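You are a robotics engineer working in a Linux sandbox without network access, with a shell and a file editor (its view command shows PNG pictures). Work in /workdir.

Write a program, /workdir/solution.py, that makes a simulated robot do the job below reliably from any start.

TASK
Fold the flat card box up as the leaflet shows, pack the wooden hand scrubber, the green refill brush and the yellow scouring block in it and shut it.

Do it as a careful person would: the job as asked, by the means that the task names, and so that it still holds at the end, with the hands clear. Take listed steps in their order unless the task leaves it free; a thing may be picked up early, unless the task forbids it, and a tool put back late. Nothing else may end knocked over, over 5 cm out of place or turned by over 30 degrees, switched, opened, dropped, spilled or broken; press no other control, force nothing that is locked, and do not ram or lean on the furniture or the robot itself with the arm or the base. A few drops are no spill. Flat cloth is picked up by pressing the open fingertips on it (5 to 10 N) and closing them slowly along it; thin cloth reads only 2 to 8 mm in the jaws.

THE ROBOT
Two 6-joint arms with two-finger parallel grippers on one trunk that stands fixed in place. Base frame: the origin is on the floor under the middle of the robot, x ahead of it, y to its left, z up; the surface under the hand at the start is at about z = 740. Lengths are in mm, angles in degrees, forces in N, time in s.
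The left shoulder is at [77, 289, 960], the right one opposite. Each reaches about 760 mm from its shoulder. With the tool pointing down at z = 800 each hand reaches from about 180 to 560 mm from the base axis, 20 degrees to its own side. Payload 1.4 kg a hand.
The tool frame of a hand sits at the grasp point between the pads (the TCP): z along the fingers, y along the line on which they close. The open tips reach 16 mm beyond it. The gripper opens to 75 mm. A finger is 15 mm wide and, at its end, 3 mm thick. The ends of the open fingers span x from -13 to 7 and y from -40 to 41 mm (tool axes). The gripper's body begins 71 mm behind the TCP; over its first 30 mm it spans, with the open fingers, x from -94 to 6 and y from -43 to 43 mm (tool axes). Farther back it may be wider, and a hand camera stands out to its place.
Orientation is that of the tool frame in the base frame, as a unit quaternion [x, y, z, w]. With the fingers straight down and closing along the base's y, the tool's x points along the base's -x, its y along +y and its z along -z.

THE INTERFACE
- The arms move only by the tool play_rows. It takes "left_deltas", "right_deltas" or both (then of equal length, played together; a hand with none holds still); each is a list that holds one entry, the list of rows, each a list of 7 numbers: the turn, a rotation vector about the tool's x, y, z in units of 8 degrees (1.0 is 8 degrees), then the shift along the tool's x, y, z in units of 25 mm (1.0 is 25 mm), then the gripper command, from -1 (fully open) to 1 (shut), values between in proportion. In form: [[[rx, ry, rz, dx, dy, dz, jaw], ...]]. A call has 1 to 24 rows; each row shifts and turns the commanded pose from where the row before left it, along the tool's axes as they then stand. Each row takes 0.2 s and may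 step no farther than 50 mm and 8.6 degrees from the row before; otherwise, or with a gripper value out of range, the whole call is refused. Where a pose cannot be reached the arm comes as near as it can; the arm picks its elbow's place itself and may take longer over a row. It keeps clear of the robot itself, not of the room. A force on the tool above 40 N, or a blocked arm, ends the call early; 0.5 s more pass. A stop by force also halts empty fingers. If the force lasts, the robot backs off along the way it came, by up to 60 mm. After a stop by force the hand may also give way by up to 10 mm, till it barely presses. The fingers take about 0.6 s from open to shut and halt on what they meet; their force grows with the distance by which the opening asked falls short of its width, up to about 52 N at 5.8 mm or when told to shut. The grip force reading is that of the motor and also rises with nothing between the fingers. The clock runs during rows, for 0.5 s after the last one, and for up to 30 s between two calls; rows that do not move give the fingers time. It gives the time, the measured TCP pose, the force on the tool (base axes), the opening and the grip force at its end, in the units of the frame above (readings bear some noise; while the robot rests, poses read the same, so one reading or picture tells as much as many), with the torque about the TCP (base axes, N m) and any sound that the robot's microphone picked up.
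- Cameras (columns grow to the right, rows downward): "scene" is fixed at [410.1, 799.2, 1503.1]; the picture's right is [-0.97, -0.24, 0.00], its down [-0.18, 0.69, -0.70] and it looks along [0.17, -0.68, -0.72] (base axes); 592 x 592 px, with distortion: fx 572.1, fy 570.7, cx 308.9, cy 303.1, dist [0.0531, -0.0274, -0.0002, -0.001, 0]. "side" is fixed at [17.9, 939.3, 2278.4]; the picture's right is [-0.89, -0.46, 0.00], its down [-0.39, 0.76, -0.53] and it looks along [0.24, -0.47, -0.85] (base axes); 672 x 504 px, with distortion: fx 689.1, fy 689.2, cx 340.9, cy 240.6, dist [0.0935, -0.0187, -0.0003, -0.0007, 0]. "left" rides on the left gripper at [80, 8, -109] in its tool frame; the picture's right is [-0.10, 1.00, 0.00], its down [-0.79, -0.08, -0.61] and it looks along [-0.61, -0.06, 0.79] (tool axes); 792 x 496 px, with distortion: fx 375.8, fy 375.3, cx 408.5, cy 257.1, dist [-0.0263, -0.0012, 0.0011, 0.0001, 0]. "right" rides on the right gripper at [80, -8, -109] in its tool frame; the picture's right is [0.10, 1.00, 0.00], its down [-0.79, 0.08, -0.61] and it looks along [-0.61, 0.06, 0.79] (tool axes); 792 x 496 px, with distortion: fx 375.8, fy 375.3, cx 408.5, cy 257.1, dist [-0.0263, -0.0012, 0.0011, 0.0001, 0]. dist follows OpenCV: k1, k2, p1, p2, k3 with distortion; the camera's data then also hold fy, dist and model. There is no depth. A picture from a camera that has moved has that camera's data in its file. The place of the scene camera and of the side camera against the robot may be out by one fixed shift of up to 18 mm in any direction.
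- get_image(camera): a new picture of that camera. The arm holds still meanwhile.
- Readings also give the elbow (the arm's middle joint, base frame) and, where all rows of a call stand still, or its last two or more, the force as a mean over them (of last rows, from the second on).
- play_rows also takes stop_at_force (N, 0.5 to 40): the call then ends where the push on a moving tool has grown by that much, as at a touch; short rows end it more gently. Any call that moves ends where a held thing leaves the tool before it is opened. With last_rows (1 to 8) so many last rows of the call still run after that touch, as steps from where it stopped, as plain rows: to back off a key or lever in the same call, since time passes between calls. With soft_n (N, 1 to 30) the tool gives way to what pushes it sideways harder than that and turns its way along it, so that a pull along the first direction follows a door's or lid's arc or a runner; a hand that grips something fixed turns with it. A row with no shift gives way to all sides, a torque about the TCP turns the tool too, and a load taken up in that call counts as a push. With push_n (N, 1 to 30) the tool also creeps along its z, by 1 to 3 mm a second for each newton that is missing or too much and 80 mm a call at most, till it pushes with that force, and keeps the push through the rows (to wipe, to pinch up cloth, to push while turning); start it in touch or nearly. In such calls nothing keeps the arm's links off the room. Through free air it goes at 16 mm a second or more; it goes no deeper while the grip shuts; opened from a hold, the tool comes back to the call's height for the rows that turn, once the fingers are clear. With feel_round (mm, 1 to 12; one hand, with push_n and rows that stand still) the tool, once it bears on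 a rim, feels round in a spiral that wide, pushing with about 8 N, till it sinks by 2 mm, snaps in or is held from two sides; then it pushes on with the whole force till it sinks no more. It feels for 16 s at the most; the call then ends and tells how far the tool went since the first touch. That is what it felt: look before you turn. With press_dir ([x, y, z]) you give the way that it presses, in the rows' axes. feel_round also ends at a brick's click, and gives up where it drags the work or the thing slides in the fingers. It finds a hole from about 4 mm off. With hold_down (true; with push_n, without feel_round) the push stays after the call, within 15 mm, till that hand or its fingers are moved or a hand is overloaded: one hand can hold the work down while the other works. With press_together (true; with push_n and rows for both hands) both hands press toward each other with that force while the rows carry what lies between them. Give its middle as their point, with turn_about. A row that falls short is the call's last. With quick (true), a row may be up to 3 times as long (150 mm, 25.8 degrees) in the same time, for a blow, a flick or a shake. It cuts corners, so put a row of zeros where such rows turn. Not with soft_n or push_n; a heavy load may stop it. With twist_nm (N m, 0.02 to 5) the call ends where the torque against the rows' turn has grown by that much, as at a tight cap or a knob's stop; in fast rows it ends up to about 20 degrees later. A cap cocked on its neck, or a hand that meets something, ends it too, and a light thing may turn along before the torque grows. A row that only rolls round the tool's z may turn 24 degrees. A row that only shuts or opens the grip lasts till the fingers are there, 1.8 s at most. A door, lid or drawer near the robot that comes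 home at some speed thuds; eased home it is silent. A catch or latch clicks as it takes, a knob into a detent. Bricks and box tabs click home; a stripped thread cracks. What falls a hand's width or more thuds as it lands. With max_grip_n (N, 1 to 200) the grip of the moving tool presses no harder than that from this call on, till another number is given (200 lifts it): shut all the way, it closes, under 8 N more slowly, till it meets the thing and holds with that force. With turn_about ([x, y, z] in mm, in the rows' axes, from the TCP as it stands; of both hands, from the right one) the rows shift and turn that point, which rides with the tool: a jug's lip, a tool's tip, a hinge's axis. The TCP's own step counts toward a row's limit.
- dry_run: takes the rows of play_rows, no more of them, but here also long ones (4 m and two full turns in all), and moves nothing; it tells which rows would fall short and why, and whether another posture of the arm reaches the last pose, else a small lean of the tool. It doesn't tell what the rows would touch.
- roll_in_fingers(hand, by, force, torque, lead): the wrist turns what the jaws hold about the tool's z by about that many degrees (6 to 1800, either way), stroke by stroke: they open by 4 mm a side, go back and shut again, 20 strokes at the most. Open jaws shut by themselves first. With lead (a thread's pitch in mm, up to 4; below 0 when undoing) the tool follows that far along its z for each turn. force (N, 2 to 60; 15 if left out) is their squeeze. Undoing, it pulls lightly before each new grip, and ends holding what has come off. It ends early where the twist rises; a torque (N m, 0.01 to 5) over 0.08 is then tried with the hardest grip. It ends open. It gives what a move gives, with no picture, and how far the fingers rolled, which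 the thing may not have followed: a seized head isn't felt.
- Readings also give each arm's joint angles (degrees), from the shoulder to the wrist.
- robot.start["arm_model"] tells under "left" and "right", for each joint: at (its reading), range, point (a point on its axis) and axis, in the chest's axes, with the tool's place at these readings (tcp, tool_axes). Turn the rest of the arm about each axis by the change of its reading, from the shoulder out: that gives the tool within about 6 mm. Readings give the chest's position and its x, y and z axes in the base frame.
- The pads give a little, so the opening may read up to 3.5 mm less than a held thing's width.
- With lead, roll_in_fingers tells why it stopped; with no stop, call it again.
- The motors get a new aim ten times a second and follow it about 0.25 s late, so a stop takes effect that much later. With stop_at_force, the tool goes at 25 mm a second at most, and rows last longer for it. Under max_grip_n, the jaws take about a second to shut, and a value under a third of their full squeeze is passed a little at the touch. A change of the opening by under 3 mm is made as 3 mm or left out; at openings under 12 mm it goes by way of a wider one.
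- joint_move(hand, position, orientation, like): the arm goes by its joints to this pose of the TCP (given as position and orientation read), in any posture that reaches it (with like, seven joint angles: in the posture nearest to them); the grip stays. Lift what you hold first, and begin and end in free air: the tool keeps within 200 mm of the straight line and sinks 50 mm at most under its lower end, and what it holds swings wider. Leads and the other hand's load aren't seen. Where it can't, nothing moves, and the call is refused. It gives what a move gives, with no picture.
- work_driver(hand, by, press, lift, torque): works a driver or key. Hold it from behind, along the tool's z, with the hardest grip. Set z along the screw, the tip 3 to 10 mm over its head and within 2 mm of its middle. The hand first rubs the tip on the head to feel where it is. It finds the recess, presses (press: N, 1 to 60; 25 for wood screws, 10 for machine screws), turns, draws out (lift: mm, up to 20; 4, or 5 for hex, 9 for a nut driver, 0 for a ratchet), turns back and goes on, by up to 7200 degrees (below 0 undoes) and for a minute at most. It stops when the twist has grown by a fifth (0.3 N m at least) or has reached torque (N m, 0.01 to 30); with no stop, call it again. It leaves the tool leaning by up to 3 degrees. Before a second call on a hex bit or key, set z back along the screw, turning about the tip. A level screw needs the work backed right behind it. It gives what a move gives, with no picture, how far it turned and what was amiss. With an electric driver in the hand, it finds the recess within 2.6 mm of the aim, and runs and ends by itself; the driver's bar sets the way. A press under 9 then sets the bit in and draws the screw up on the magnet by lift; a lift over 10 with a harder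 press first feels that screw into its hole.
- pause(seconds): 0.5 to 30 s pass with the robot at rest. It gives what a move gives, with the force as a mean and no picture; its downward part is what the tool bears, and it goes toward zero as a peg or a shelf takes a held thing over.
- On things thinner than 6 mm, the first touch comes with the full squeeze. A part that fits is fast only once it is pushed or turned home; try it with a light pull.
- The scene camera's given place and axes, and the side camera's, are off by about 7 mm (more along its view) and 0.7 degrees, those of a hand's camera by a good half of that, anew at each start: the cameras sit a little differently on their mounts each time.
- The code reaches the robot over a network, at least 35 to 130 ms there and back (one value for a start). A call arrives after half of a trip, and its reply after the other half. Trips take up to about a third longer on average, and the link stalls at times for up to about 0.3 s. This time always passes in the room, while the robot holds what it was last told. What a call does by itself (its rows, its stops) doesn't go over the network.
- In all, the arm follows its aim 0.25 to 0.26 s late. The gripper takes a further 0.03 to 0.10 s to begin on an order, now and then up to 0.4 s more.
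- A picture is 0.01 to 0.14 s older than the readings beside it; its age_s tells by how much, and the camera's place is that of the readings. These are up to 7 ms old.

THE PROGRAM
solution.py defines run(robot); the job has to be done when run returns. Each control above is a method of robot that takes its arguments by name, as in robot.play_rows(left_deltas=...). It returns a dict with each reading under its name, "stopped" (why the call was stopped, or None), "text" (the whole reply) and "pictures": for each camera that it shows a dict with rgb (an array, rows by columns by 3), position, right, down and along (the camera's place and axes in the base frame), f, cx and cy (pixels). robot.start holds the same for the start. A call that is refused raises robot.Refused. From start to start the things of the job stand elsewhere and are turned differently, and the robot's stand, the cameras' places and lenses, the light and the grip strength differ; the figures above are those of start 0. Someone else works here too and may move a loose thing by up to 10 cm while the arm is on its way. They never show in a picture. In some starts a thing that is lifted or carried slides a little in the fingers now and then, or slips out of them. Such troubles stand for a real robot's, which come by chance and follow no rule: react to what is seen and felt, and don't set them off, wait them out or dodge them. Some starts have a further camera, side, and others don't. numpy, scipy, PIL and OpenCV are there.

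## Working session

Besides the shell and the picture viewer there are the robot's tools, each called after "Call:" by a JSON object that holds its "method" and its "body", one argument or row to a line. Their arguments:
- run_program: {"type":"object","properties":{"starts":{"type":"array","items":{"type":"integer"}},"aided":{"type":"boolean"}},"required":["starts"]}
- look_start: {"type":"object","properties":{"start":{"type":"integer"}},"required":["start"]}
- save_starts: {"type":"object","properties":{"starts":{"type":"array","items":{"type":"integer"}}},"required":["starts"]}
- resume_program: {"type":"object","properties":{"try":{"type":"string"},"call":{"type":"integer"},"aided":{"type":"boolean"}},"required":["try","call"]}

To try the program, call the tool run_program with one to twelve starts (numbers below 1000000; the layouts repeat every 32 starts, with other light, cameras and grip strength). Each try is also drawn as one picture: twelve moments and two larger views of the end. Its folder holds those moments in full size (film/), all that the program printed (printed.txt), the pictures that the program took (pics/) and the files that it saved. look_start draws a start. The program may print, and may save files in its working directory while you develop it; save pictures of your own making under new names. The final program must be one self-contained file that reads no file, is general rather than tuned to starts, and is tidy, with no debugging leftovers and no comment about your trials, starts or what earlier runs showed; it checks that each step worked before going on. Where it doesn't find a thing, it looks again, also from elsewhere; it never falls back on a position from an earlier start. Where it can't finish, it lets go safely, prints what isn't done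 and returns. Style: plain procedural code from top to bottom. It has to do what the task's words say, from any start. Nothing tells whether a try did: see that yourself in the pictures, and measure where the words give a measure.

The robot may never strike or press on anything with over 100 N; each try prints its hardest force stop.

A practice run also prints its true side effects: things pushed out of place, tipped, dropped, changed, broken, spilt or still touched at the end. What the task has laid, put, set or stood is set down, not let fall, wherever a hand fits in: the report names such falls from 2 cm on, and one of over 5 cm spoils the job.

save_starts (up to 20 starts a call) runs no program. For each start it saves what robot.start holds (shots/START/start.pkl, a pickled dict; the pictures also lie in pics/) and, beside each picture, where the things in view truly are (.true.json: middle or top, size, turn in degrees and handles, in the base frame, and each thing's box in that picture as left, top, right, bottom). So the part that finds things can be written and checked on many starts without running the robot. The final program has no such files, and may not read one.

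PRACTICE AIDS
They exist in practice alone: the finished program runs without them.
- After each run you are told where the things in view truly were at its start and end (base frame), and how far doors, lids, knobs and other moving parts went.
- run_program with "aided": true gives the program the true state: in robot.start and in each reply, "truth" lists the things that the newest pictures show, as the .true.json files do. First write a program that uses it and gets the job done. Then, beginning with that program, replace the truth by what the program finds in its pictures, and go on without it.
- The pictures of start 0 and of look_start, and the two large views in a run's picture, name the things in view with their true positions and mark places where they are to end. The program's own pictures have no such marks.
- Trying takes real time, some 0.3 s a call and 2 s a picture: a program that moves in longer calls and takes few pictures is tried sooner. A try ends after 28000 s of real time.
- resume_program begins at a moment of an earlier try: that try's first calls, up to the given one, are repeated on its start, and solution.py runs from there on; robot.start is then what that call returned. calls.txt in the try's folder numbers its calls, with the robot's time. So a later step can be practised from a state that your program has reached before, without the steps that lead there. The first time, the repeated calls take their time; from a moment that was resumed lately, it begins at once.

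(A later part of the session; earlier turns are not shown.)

```bash
cd /workdir/dev; cat b.sh; ls
```

```text
#!/bin/bash
# b.sh [STOP] [RUN STEP]   (env SHOWS=0 to skip the debug pictures)
cd /workdir/dev; r=None; [ -n "$2" ] && r="('$2', $3)"
{ cat $(cat parts.txt) harness.py; echo "STOP, RESUME, SHOWS = ${1:-None}, $r, ${SHOWS:-1}"; [ -n "$EXTRA" ] && cat $EXTRA; } > ../solution.py; python3 -m py_compile ../solution.py; python3 -m pyflakes ../solution.py 2>/dev/null
a_geom.py
allmock.sh
astcheck.py
b.sh
b_move.py
c_model.py
ck.sh
cl.py
d_fold.py
draw.py
ds.py
e_pack.py
ed.py
f_shut.py
final.py
g_see.py
h_start.py
harness.py
head.txt
i_items.py
j_look.py
k_main.py
m17.py
m17b.py
m17c.py
m2.py
m3.py
maps.py
mk.sh
mk0.py
mksum.py
mock.py
mock2.py
off.py
old
parts.txt
pk.py
pr.sh
realviews.py
sheet.py
sub.py
t1.py
t10.py
t11.py
t12.py
t13.py
t14.py
t15.py
t16.py
t17.py
t2.py
t3.py
t4.py
t5.py
t6.py
t7.py
t8.py
t9.py
vlib.py
vs.py
x1.py
x2.py
x3.py
x4.py
```

```bash
cd /workdir/dev; cp -r /workdir/dev /workdir/dev_bak_063 2>/dev/null; ./b.sh; cat harness.py; wc -l $(cat parts.txt); df -h /workdir | tail -1
```

```text
import os, pickle, time, builtins
np.set_printoptions(suppress=True, linewidth=200, precision=1)
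ROLL_SHOWS = (1, 5, 7, 9)
MOCK = os.getcwd() == '/tmp/mock'; T0 = time.time(); TRUTH = {}; COUNT = [0]
def debug(*a, **k):
    if MOCK: return builtins.print(*a, **k)
    with open('log.txt', 'a') as f: builtins.print(*a, **k, file=f)
def print(*a): debug('PRINT', *a)
def debug_reply():
    r = S['reply']
    if r.get('heard') or r['stopped'] or 'out of reach' in r['text']:
        debug('  ODD', r.get('heard'), r['stopped'], [l[:150] for l in r['text'].split('\n') if 'out of reach' in l])
        if 'thud' in str(r.get('heard')) or r['stopped'] and 'held thing' not in r['stopped']:
            import traceback
            debug('     ', [f.name for f in traceback.extract_stack()[-7:-2]], *[(np.delete(r[h + '_joint angles'], 2), r[h + '_wrist_force']) for h in HANDS])
def take_picture(camera):
    g = S['robot'].get_image(camera=camera); listen(g)
    if TRUTH.get('t') != S['reply']['t']: TRUTH.clear()
    TRUTH.update({t['name']: t for t in g.get('truth', [])}, t=S['reply']['t'])
    return g['pictures'][camera]
def saved(): return {k: v for k, v in S.items() if k not in ('robot', 'reply')}
def checkpoint(name):
    r = S['robot'].pause(seconds=.5); read(r)
def debug_resume(robot):
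    import glob, re
    runs = [d for d in glob.glob('/workdir/runs/%s*' % RESUME[0]) if MOCK and d.endswith(RESUME[0]) or not MOCK and os.path.exists(d + '/log.txt') and any(abs(float(t) - robot.start['t']) < .3 for t in re.findall('CHECKPOINT %d (\\S+)' % RESUME[1], open(d + '/log.txt').read()))]
    S.update(pickle.load(open('%s/ck_%d.pkl' % (runs[0], RESUME[1]), 'rb'))); S['robot'] = robot; S.setdefault('attempt', 0); S.setdefault('vacant', []); S.setdefault('fallen', {})
    if MOCK: robot.mock_sync(S)
    read(robot.start)
    return RESUME[1]
SHORT = {'left side':'LS','right side':'RS','left front ear':'LF','right front ear':'RF','left back ear':'LB','right back ear':'RB','front wall':'FW','wall top':'WT','inner wall':'IW','back wall':'BW','lid':'LID','lid flap':'FL','left lid wing':'LW','right lid wing':'RW'}
def true_box(T, box):
    now = {n: T['flat card box ' + n]['now'] for n in SHORT if 'flat card box ' + n in T}
    seen = {n: T[k]['centre'] for n in PANELS for k in ['flat card box' + (' ' + n) * (n != 'base')] if k in T}
    if len(seen) < 3: return None, now
    K = PLACE + ('tip',) * bool(box['tip']); x0 = np.array([box[k] for k in K], float)
    def f(x):
        Ps = panel_poses({**box, **now, **dict(zip(K, x))})
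        return np.concatenate([apply(Ps[n], [*(np.min(PANELS[n][3], 0) + np.max(PANELS[n][3], 0)) / 2, 1.5]) - c for n, c in seen.items()] + [(x - x0) * .01])
    return dict(zip(K, least_squares(f, x0, loss='soft_l1').x)), now
def debug_box(tag, box, angles=True):
    p, now = true_box(TRUTH, box)
    o = '  #%d %s at %.0f %.0f %.0f' % (COUNT[0], tag, *[box[k] for k in PLACE])
    if p: o += ' err %s' % np.array([box[k] - p[k] for k in p])
    if angles: o += ' ' + ' '.join('%s=%.0f' % (SHORT[n], box[n]) + ('(%.0f)' % now[n] if n in now and abs(now[n] - box[n]) > 2.5 else '') for n in SHORT if abs(box[n]) > .5 or abs(now.get(n, 0)) > 2.5)
    debug(o)
def debug_tight(h, clear, wanted):
    if (clear - wanted).min() < -8: debug('TRAVEL tight', h, clear[::2].round())
_start_up = start_up
def start_up(robot):
    n = debug_resume(robot) if RESUME else _start_up(robot) or checkpoint('0') or 0
    STEPS[:] = [(name, lambda step=step, i=i: (step(), checkpoint(str(i + 1)))) for i, (name, step) in enumerate(STEPS)][n:STOP]
def debug_views(views, worked):
    COUNT[0] += 1
    if MOCK: return
    V = [dict({k: x for k, x in v.items() if k not in ('rgb', 'light', 'warm', 'tone', 'open')}, png=cv2.imencode('.png', v['rgb'])[1]) for v in views]
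    pickle.dump(dict(S={k: v for k, v in saved().items() if k != 'clutter'}, views=V, worked=worked, truth=dict(TRUTH)), open('v%03d.pkl' % COUNT[0], 'wb'))
def show(tag, h=None, tip=TIP, cam=None):
    o = '    ' + tag
    if cam and SHOWS and not MOCK:
        pic = take_picture(cam); COUNT[0] += 1
        cv2.imwrite('s%03d_%s.png' % (COUNT[0], tag.split()[0]), pic['rgb'][..., ::-1])
        p, now = true_box(TRUTH, S['box'])
        if p: o += ' err %s' % np.array([S['box'][k] - p[k] for k in p])
        o += ' ' + ' '.join('%s=%.0f' % (SHORT[n], v) for n, v in now.items() if abs(v - S['box'][n]) > 2.5)
        if h and tag[0] == 'k' and 'inner wall' in now and not S['seated']:
            X = apply(inv(plane('inner wall', state(now))) @ true_pose(h), [TIP + [0, s * opening(h) / 2, 0] for s in (1, -1)])
            o += ' r,off %s' % X[X[:, 2].argmin() if opening(h) < 3 else np.abs(X[:, 2]).argmin(), ::2]
    if h: o += ' tip %s F %s' % (apply(inv(blank_pose()) @ true_pose(h), tip).round(1), (blank_pose()[:3, :3].T @ np.array(S['reply'][h + '_wrist_force'])).round(0))
    debug(o)
  197 a_geom.py
  165 b_move.py
  274 c_model.py
  210 g_see.py
  171 h_start.py
  111 i_items.py
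   59 j_look.py
  612 d_fold.py
  190 e_pack.py
   81 f_shut.py
  114 k_main.py
 2184 total
/dev/vda        252G  7.1G   75G   9% /
```

Call:
{"method": "run_program", "body": {
  "starts": [17,3,21,23,18,25,37,13,29,30,31,35],
  "aided": true
}}

```text
start 17: the program ran to its end; ended at 1167 s after 613 calls; force stops 0; side effects: none; picture: runs/063_start17/film.png
truly, at the start (base frame, mm): flat card box middle [447.0, 260.0, 741.0], turned -84.0 degrees; wooden hand scrubber middle [618.0, 11.0, 754.0], turned 100.0 degrees; flat card box inside top [448.0, 260.0, 743.0], turned -84.0 degrees; green refill brush middle [533.0, 6.0, 754.0], turned -84.0 degrees; yellow scouring block middle [449.0, -5.0, 754.0], turned 93.0 degrees; flat card box wall top middle [314.0, 247.0, 741.0], turned to -0.0 degrees (shut 90.0, open 0.0); flat card box inner wall middle [285.0, 244.0, 741.0], turned to -0.0 degrees (shut 90.0, open 0.0); flat card box front wall middle [344.0, 250.0, 741.0], turned to -0.0 degrees (shut 90.0, open 0.0); flat card box right front ear middle [357.0, 127.0, 741.0], turned to -0.0 degrees (shut 90.0, open 0.0); flat card box left front ear middle [332.0, 372.0, 741.0], turned to -0.0 degrees (shut 90.0, open 0.0); flat card box right side middle [459.0, 137.0, 741.0], turned to 0.0 degrees (shut 90.0, open 0.0); flat card box left side middle [434.0, 383.0, 741.0], turned to 0.0 degrees (shut 90.0, open 0.0); flat card box back wall middle [549.0, 270.0, 741.0], turned to -0.0 degrees (shut 90.0, open 0.0); flat card box right back ear middle [561.0, 148.0, 741.0], turned to 0.0 degrees (shut 90.0, open 0.0); flat card box left back ear middle [537.0, 393.0, 741.0], turned to 0.0 degrees (shut 90.0, open 0.0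); grey order tray middle [534.0, 3.0, 746.0], turned 96.0 degrees
truly, at the end (base frame, mm): flat card box middle [335.0, 201.0, 741.0], turned -72.0 degrees; wooden hand scrubber middle [618.0, 11.0, 754.0], turned 100.0 degrees; flat card box inside top [337.0, 201.0, 743.0], turned -72.0 degrees; green refill brush middle [533.0, 6.0, 754.0], turned -84.0 degrees; yellow scouring block middle [449.0, -5.0, 754.0], turned 93.0 degrees; flat card box left side middle [302.0, 301.0, 766.0], turned to 69.2 degrees (shut 90.0, open 0.0); flat card box left back ear middle [385.0, 300.0, 777.0], turned to 78.6 degrees (shut 90.0, open 0.0); flat card box left front ear middle [240.0, 252.0, 777.0], turned to 89.1 degrees (shut 90.0, open 0.0); flat card box left lid wing middle [494.0, 371.0, 750.0], turned to -0.0 degrees (shut 90.0, open 0.0); flat card box inner wall middle [214.0, 161.0, 808.0], turned to 4.4 degrees (shut 90.0, open 0.0); flat card box back wall middle [433.0, 233.0, 744.0], turned to 4.5 degrees (shut 90.0, open 0.0); flat card box wall top middle [223.0, 164.0, 780.0], turned to 25.8 degrees (shut 90.0, open 0.0); flat card box front wall middle [243.0, 171.0, 759.0], turned to 41.7 degrees (shut 90.0, open 0.0); flat card box lid middle [526.0, 264.0, 750.0], turned to -0.9 degrees (shut 90.0, open 0.0); flat card box right back ear middle [427.0, 158.0, 771.0], turned to 87.8 degrees (shut 90.0, open 0.0); flat card box right front ear middle [287.0, 111.0, 771.0], turned to 90.5 degrees (shut 90.0, open 0.0)
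truly, parts that move: flat card box wall top turns from 90 (shut) to 0 (open) degrees: -0 at the start, -11.7 to 62.9 on the way, 25.8 at the end; flat card box inner wall turns from 90 (shut) to 0 (open) degrees: -0 at the start, -2.4 to 17.5 on the way, 4.4 at the end; flat card box front wall turns from 90 (shut) to 0 (open) degrees: -0 at the start, -0.1 to 90.6 on the way, 41.7 at the end; flat card box right front ear turns from 90 (shut) to 0 (open) degrees: -0 at the start, -39.3 to 168.2 on the way, 90.5 at the end; flat card box left front ear turns from 90 (shut) to 0 (open) degrees: -0 at the start, -37.1 to 165.7 on the way, 89.1 at the end; flat card box right side turns from 90 (shut) to 0 (open) degrees: 0 at the start, 0 to 149.6 on the way, 84.3 at the end; flat card box left side turns from 90 (shut) to 0 (open) degrees: 0 at the start, 0 to 149.2 on the way, 69.2 at the end; flat card box back wall turns from 90 (shut) to 0 (open) degrees: -0 at the start, -1.3 to 22.4 on the way, 4.5 at the end

start 3: the program ran to its end; ended at 978 s after 535 calls; force stops 0; side effects: none; picture: runs/063_start3/film.png
truly, at the start (base frame, mm): flat card box middle [431.0, 230.0, 741.0], turned -43.0 degrees; wooden hand scrubber middle [357.0, -82.0, 754.0], turned -102.0 degrees; flat card box inside top [432.0, 232.0, 743.0], turned -43.0 degrees; green refill brush middle [438.0, -109.0, 754.0], turned 74.0 degrees; yellow scouring block middle [520.0, -130.0, 754.0], turned -109.0 degrees; grey order tray middle [439.0, -106.0, 746.0], turned -106.0 degrees; flat card box wall top middle [340.0, 133.0, 741.0], turned to -0.0 degrees (shut 90.0, open 0.0); flat card box inner wall middle [320.0, 111.0, 741.0], turned to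 0.0 degrees (shut 90.0, open 0.0); flat card box front wall middle [360.0, 155.0, 741.0], turned to -0.0 degrees (shut 90.0, open 0.0); flat card box left front ear middle [271.0, 239.0, 741.0], turned to -0.0 degrees (shut 90.0, open 0.0); flat card box left side middle [340.0, 314.0, 741.0], turned to 0.0 degrees (shut 90.0, open 0.0); flat card box right front ear middle [451.0, 71.0, 741.0], turned to -0.0 degrees (shut 90.0, open 0.0); flat card box right side middle [521.0, 146.0, 741.0], turned to 0.0 degrees (shut 90.0, open 0.0); flat card box back wall middle [501.0, 306.0, 741.0], turned to -0.0 degrees (shut 90.0, open 0.0); flat card box left back ear middle [410.0, 389.0, 741.0], turned to 0.0 degrees (shut 90.0, open 0.0); flat card box right back ear middle [591.0, 222.0, 741.0], turned to 0.0 degrees (shut 90.0, open 0.0)
truly, at the end (base frame, mm): flat card box middle [294.0, 48.0, 750.0], turned 7.0 degrees; wooden hand scrubber middle [357.0, -82.0, 754.0], turned -102.0 degrees; flat card box inside top [294.0, 50.0, 752.0], turned 7.0 degrees; green refill brush middle [438.0, -109.0, 754.0], turned 74.0 degrees; yellow scouring block middle [520.0, -130.0, 754.0], turned -109.0 degrees; flat card box lid flap middle [259.0, 340.0, 742.0], turned to 1.3 degrees (shut 90.0, open 0.0); flat card box right lid wing middle [381.0, 264.0, 743.0], turned to 0.6 degrees (shut 90.0, open 0.0); flat card box lid middle [270.0, 248.0, 743.0], turned to 1.3 degrees (shut 90.0, open 0.0); flat card box left lid wing middle [158.0, 237.0, 743.0], turned to 0.1 degrees (shut 90.0, open 0.0); flat card box right back ear middle [351.0, 129.0, 772.0], turned to 90.9 degrees (shut 90.0, open 0.0); flat card box back wall middle [282.0, 150.0, 745.0], turned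 to 1.0 degrees (shut 90.0, open 0.0); flat card box left back ear middle [214.0, 117.0, 776.0], turned to 83.8 degrees (shut 90.0, open 0.0); flat card box inner wall middle [310.0, -86.0, 817.0], turned to -1.0 degrees (shut 90.0, open 0.0); tea towel middle [541.0, 682.0, 760.0], its own corners [[654.0, 607.0, 769.0], [654.0, 756.0, 745.0], [440.0, 756.0, 745.0], [432.0, 611.0, 764.0]], 25% lying open; white towel tub middle [543.0, 680.0, 765.0], turned -90.0 degrees; flat card box wall top middle [308.0, -67.0, 795.0], turned to 5.3 degrees (shut 90.0, open 0.0)
truly, parts that move: flat card box wall top turns from 90 (shut) to 0 (open) degrees: -0 at the start, -1.5 to 29.8 on the way, 5.3 at the end; flat card box inner wall turns from 90 (shut) to 0 (open) degrees: 0 at the start, -6.5 to 12.1 on the way, -1 at the end; flat card box front wall turns from 90 (shut) to 0 (open) degrees: -0 at the start, -0 to 90.5 on the way, 42.1 at the end; flat card box left front ear turns from 90 (shut) to 0 (open) degrees: -0 at the start, -35 to 158.3 on the way, 84.3 at the end; flat card box left side turns from 90 (shut) to 0 (open) degrees: 0 at the start, 0 to 148.8 on the way, 82.1 at the end; flat card box right front ear turns from 90 (shut) to 0 (open) degrees: -0 at the start, -58.3 to 163.7 on the way, 88.6 at the end; flat card box right side turns from 90 (shut) to 0 (open) degrees: 0 at the start, 0 to 155.2 on the way, 91 at the end; flat card box back wall turns from 90 (shut) to 0 (open) degrees: -0 at the start, -1.6 to 5.4 on the way, 1 at the end

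start 21: the program ran to its end; ended at 1884 s after 1077 calls; force stops 0; side effects: none; picture: runs/063_start21/film.png
truly, at the start (base frame, mm): flat card box middle [329.0, 163.0, 741.0], turned 25.0 degrees; wooden hand scrubber middle [282.0, -288.0, 754.0], turned 13.0 degrees; flat card box inside top [328.0, 164.0, 743.0], turned 25.0 degrees; green refill brush middle [272.0, -203.0, 754.0], turned -171.0 degrees; yellow scouring block middle [256.0, -120.0, 754.0], turned 6.0 degrees; grey order tray middle [269.0, -204.0, 746.0], turned 9.0 degrees; flat card box left side middle [218.0, 110.0, 741.0], turned to 0.0 degrees (shut 90.0, open 0.0); flat card box left front ear middle [261.0, 17.0, 741.0], turned to -0.0 degrees (shut 90.0, open 0.0); flat card box inner wall middle [398.0, 15.0, 741.0], turned to 0.0 degrees (shut 90.0, open 0.0); flat card box front wall middle [373.0, 69.0, 741.0], turned to -0.0 degrees (shut 90.0, open 0.0); flat card box wall top middle [386.0, 42.0, 741.0], turned to -0.0 degrees (shut 90.0, open 0.0); flat card box left back ear middle [174.0, 203.0, 741.0], turned to 0.0 degrees (shut 90.0, open 0.0); flat card box back wall middle [285.0, 256.0, 741.0], turned to -0.0 degrees (shut 90.0, open 0.0); flat card box right side middle [441.0, 215.0, 741.0], turned to 0.0 degrees (shut 90.0, open 0.0); flat card box right front ear middle [484.0, 122.0, 741.0], turned to -0.0 degrees (shut 90.0, open 0.0); flat card box left lid wing middle [141.0, 300.0, 741.0], turned to 0.0 degrees (shut 90.0, open 0.0)
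truly, at the end (base frame, mm): flat card box middle [387.0, 114.0, 741.0], turned -6.0 degrees; wooden hand scrubber middle [411.0, 92.0, 753.0], turned 171.0 degrees; flat card box inside top [388.0, 116.0, 743.0], turned -6.0 degrees; green refill brush middle [419.0, 147.0, 753.0], turned 148.0 degrees; yellow scouring block middle [350.0, 132.0, 753.0], turned 87.0 degrees; flat card box left back ear middle [328.0, 194.0, 768.0], turned to 89.7 degrees (shut 90.0, open 0.0); tea towel middle [491.0, 632.0, 760.0], its own corners [[604.0, 557.0, 769.0], [604.0, 706.0, 745.0], [390.0, 706.0, 745.0], [382.0, 561.0, 764.0]], 25% lying open; flat card box back wall middle [396.0, 192.0, 768.0], turned to 87.7 degrees (shut 90.0, open 0.0); grey order tray middle [264.0, -206.0, 746.0], turned 7.0 degrees; white towel tub middle [493.0, 630.0, 765.0], turned -90.0 degrees; flat card box right back ear middle [462.0, 180.0, 768.0], turned to 89.5 degrees (shut 90.0, open 0.0); flat card box left lid wing middle [296.0, 129.0, 772.0], turned to 88.0 degrees (shut 90.0, open 0.0); flat card box lid middle [388.0, 121.0, 792.0], turned to 94.1 degrees (shut 90.0, open 0.0); flat card box left side middle [291.0, 125.0, 768.0], turned to 89.6 degrees (shut 90.0, open 0.0)
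truly, parts that move: flat card box left side turns from 90 (shut) to 0 (open) degrees: 0 at the start, 0 to 149.6 on the way, 89.6 at the end; flat card box left front ear turns from 90 (shut) to 0 (open) degrees: -0 at the start, -38.6 to 159.3 on the way, 89.6 at the end; flat card box inner wall turns from 90 (shut) to 0 (open) degrees: 0 at the start, -3.2 to 109.6 on the way, 97.7 at the end; flat card box front wall turns from 90 (shut) to 0 (open) degrees: -0 at the start, -0.1 to 90.8 on the way, 89.5 at the end; flat card box wall top turns from 90 (shut) to 0 (open) degrees: -0 at the start, -0 to 98.8 on the way, 81.5 at the end; flat card box left back ear turns from 90 (shut) to 0 (open) degrees: 0 at the start, -38.6 to 160.6 on the way, 89.7 at the end; flat card box back wall turns from 90 (shut) to 0 (open) degrees: -0 at the start, -1.4 to 90.5 on the way, 87.7 at the end; flat card box right side turns from 90 (shut) to 0 (open) degrees: 0 at the start, 0 to 148.9 on the way, 90.1 at the end

start 23: the program ran to its end; ended at 1673 s after 959 calls; force stops 0; side effects: none; picture: runs/063_start23/film.png
truly, at the start (base frame, mm): flat card box middle [474.0, 178.0, 741.0], turned -13.0 degrees; wooden hand scrubber middle [616.0, -153.0, 754.0], turned 120.0 degrees; flat card box inside top [475.0, 179.0, 743.0], turned -13.0 degrees; green refill brush middle [539.0, -187.0, 754.0], turned -64.0 degrees; yellow scouring block middle [464.0, -227.0, 754.0], turned 113.0 degrees; flat card box left front ear middle [331.0, 106.0, 741.0], turned to -0.0 degrees (shut 90.0, open 0.0); flat card box left side middle [355.0, 206.0, 741.0], turned to 0.0 degrees (shut 90.0, open 0.0); flat card box inner wall middle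 [437.0, 19.0, 741.0], turned to 0.0 degrees (shut 90.0, open 0.0); flat card box wall top middle [444.0, 48.0, 741.0], turned to -0.0 degrees (shut 90.0, open 0.0); flat card box front wall middle [451.0, 77.0, 741.0], turned to -0.0 degrees (shut 90.0, open 0.0); grey order tray middle [540.0, -190.0, 746.0], turned 116.0 degrees; flat card box left back ear middle [378.0, 306.0, 741.0], turned to 0.0 degrees (shut 90.0, open 0.0); flat card box right front ear middle [571.0, 49.0, 741.0], turned to -0.0 degrees (shut 90.0, open 0.0); flat card box back wall middle [498.0, 278.0, 741.0], turned to -0.0 degrees (shut 90.0, open 0.0); flat card box right side middle [594.0, 149.0, 741.0], turned to 0.0 degrees (shut 90.0, open 0.0)
truly, at the end (base frame, mm): flat card box middle [395.0, 105.0, 741.0], turned 8.0 degrees; wooden hand scrubber middle [440.0, 91.0, 753.0], turned -171.0 degrees; flat card box inside top [394.0, 107.0, 743.0], turned 8.0 degrees; green refill brush middle [419.0, 143.0, 753.0], turned -66.0 degrees; yellow scouring block middle [354.0, 110.0, 753.0], turned -82.0 degrees; flat card box lid flap middle [360.0, 339.0, 879.0], turned to 48.9 degrees (shut 90.0, open 0.0); flat card box left lid wing middle [278.0, 258.0, 833.0], turned to 87.8 degrees (shut 90.0, open 0.0); flat card box lid middle [369.0, 281.0, 814.0], turned to 2.5 degrees (shut 90.0, open 0.0); flat card box right lid wing middle [462.0, 285.0, 833.0], turned to 88.7 degrees (shut 90.0, open 0.0); flat card box back wall middle [380.0, 203.0, 757.0], turned to 34.4 degrees (shut 90.0, open 0.0); flat card box left back ear middle [318.0, 170.0, 767.0], turned to 87.3 degrees (shut 90.0, open 0.0); flat card box right back ear middle [450.0, 188.0, 768.0], turned to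 89.1 degrees (shut 90.0, open 0.0); flat card box left side middle [300.0, 91.0, 768.0], turned to 91.0 degrees (shut 90.0, open 0.0); grey order tray middle [550.0, -186.0, 746.0], turned 116.0 degrees; flat card box right side middle [490.0, 119.0, 768.0], turned to 90.2 degrees (shut 90.0, open 0.0)
truly, parts that move: flat card box left front ear turns from 90 (shut) to 0 (open) degrees: -0 at the start, -30.1 to 154.6 on the way, 89.6 at the end; flat card box left side turns from 90 (shut) to 0 (open) degrees: 0 at the start, 0 to 147.6 on the way, 91 at the end; flat card box inner wall turns from 90 (shut) to 0 (open) degrees: 0 at the start, -1.5 to 104.6 on the way, 92.6 at the end; flat card box wall top turns from 90 (shut) to 0 (open) degrees: -0 at the start, -0 to 98.4 on the way, 86.6 at the end; flat card box front wall turns from 90 (shut) to 0 (open) degrees: -0 at the start, -0 to 91 on the way, 89.5 at the end; flat card box left back ear turns from 90 (shut) to 0 (open) degrees: 0 at the start, -30.1 to 161 on the way, 87.3 at the end; flat card box right front ear turns from 90 (shut) to 0 (open) degrees: -0 at the start, -30.9 to 157.6 on the way, 89.6 at the end; flat card box back wall turns from 90 (shut) to 0 (open) degrees: -0 at the start, -0.8 to 90.5 on the way, 34.4 at the end

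start 18: the program ran to its end; ended at 1883 s after 1041 calls; force stops 0; side effects: none; picture: runs/063_start18/film.png
truly, at the start (base frame, mm): flat card box middle [332.0, 125.0, 741.0], turned 16.0 degrees; wooden hand scrubber middle [383.0, -206.0, 754.0], turned 84.0 degrees; flat card box inside top [331.0, 126.0, 743.0], turned 16.0 degrees; green refill brush middle [300.0, -188.0, 754.0], turned -100.0 degrees; yellow scouring block middle [215.0, -176.0, 754.0], turned 77.0 degrees; grey order tray middle [299.0, -191.0, 746.0], turned 80.0 degrees; flat card box front wall middle [361.0, 25.0, 741.0], turned to -0.0 degrees (shut 90.0, open 0.0); flat card box left side middle [214.0, 90.0, 741.0], turned to 0.0 degrees (shut 90.0, open 0.0); flat card box back wall middle [303.0, 224.0, 741.0], turned to -0.0 degrees (shut 90.0, open 0.0); flat card box wall top middle [369.0, -3.0, 741.0], turned to -0.0 degrees (shut 90.0, open 0.0); flat card box left front ear middle [243.0, -8.0, 741.0], turned to -0.0 degrees (shut 90.0, open 0.0); flat card box right side middle [450.0, 159.0, 741.0], turned to 0.0 degrees (shut 90.0, open 0.0); flat card box left back ear middle [185.0, 189.0, 741.0], turned to 0.0 degrees (shut 90.0, open 0.0); flat card box inner wall middle [378.0, -31.0, 741.0], turned to 0.0 degrees (shut 90.0, open 0.0); flat card box right front ear middle [479.0, 61.0, 741.0], turned to -0.0 degrees (shut 90.0, open 0.0); flat card box right back ear middle [421.0, 258.0, 741.0], turned to 0.0 degrees (shut 90.0, open 0.0)
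truly, at the end (base frame, mm): flat card box middle [376.0, 103.0, 741.0], turned -8.0 degrees; wooden hand scrubber middle [409.0, 78.0, 753.0], turned -7.0 degrees; flat card box inside top [376.0, 105.0, 743.0], turned -8.0 degrees; green refill brush middle [405.0, 134.0, 753.0], turned 0.0 degrees; yellow scouring block middle [337.0, 121.0, 753.0], turned 83.0 degrees; tea towel middle [491.0, 632.0, 760.0], its own corners [[604.0, 557.0, 769.0], [604.0, 706.0, 745.0], [390.0, 706.0, 745.0], [382.0, 561.0, 764.0]], 25% lying open; flat card box left back ear middle [319.0, 185.0, 768.0], turned to 89.5 degrees (shut 90.0, open 0.0); grey order tray middle [293.0, -190.0, 746.0], turned 80.0 degrees; white towel tub middle [493.0, 630.0, 765.0], turned -90.0 degrees; flat card box back wall middle [386.0, 180.0, 768.0], turned to 87.8 degrees (shut 90.0, open 0.0); flat card box right back ear middle [452.0, 167.0, 768.0], turned to 89.5 degrees (shut 90.0, open 0.0); flat card box left lid wing middle [285.0, 120.0, 771.0], turned to 89.4 degrees (shut 90.0, open 0.0); flat card box lid middle [377.0, 110.0, 791.0], turned to 94.9 degrees (shut 90.0, open 0.0); flat card box left side middle [280.0, 116.0, 768.0], turned to 90.5 degrees (shut 90.0, open 0.0)
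truly, parts that move: flat card box front wall turns from 90 (shut) to 0 (open) degrees: -0 at the start, -0.3 to 90.5 on the way, 89.5 at the end; flat card box left side turns from 90 (shut) to 0 (open) degrees: 0 at the start, 0 to 149.7 on the way, 90.5 at the end; flat card box back wall turns from 90 (shut) to 0 (open) degrees: -0 at the start, -1.3 to 90.5 on the way, 87.8 at the end; flat card box wall top turns from 90 (shut) to 0 (open) degrees: -0 at the start, -0 to 98.6 on the way, 81.1 at the end; flat card box left front ear turns from 90 (shut) to 0 (open) degrees: -0 at the start, -38.5 to 160.6 on the way, 89.6 at the end; flat card box right side turns from 90 (shut) to 0 (open) degrees: 0 at the start, 0 to 148.8 on the way, 89.7 at the end; flat card box left back ear turns from 90 (shut) to 0 (open) degrees: 0 at the start, -38.5 to 158 on the way, 89.5 at the end; flat card box inner wall turns from 90 (shut) to 0 (open) degrees: 0 at the start, 0 to 109.4 on the way, 98 at the end

start 25: the program ran to its end; ended at 1916 s after 1110 calls; force stops 0; side effects: none; picture: runs/063_start25/film.png
truly, at the start (base frame, mm): flat card box middle [540.0, 195.0, 741.0], turned 43.0 degrees; wooden hand scrubber middle [683.0, -269.0, 754.0], turned 97.0 degrees; flat card box inside top [539.0, 196.0, 743.0], turned 43.0 degrees; green refill brush middle [598.0, -271.0, 754.0], turned -87.0 degrees; yellow scouring block middle [513.0, -279.0, 754.0], turned 90.0 degrees; flat card box left back ear middle [380.0, 187.0, 741.0], turned to 0.0 degrees (shut 90.0, open 0.0); flat card box left lid wing middle [319.0, 269.0, 741.0], turned to 0.0 degrees (shut 90.0, open 0.0); flat card box left side middle [450.0,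 111.0, 741.0], turned to 0.0 degrees (shut 90.0, open 0.0); flat card box back wall middle [470.0, 271.0, 741.0], turned to -0.0 degrees (shut 90.0, open 0.0); flat card box left front ear middle [519.0, 36.0, 741.0], turned to -0.0 degrees (shut 90.0, open 0.0); flat card box lid middle [404.0, 343.0, 741.0], turned to 0.0 degrees (shut 90.0, open 0.0); flat card box lid flap middle [341.0, 412.0, 741.0], turned to 0.0 degrees (shut 90.0, open 0.0); flat card box front wall middle [610.0, 119.0, 741.0], turned to -0.0 degrees (shut 90.0, open 0.0)
truly, at the end (base frame, mm): flat card box middle [398.0, 111.0, 741.0], turned -7.0 degrees; wooden hand scrubber middle [431.0, 84.0, 753.0], turned 173.0 degrees; flat card box inside top [398.0, 113.0, 743.0], turned -7.0 degrees; green refill brush middle [431.0, 147.0, 753.0], turned -38.0 degrees; yellow scouring block middle [354.0, 120.0, 753.0], turned 83.0 degrees; flat card box left back ear middle [341.0, 192.0, 768.0], turned to 89.5 degrees (shut 90.0, open 0.0); flat card box back wall middle [408.0, 188.0, 768.0], turned to 87.8 degrees (shut 90.0, open 0.0); flat card box left lid wing middle [308.0, 127.0, 771.0], turned to 91.6 degrees (shut 90.0, open 0.0); flat card box right back ear middle [474.0, 175.0, 768.0], turned to 89.8 degrees (shut 90.0, open 0.0); flat card box left side middle [302.0, 123.0, 768.0], turned to 90.4 degrees (shut 90.0, open 0.0); flat card box lid middle [399.0, 118.0, 791.0], turned to 94.9 degrees (shut 90.0, open 0.0); grey order tray middle [611.0, -270.0, 746.0], turned 93.0 degrees; tea towel middle [641.0, 582.0, 760.0], its own corners [[754.0, 507.0, 769.0], [754.0, 656.0, 745.0], [540.0, 656.0, 745.0], [532.0, 511.0, 764.0]], 25% lying open; white towel tub middle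 [643.0, 580.0, 765.0], turned -90.0 degrees
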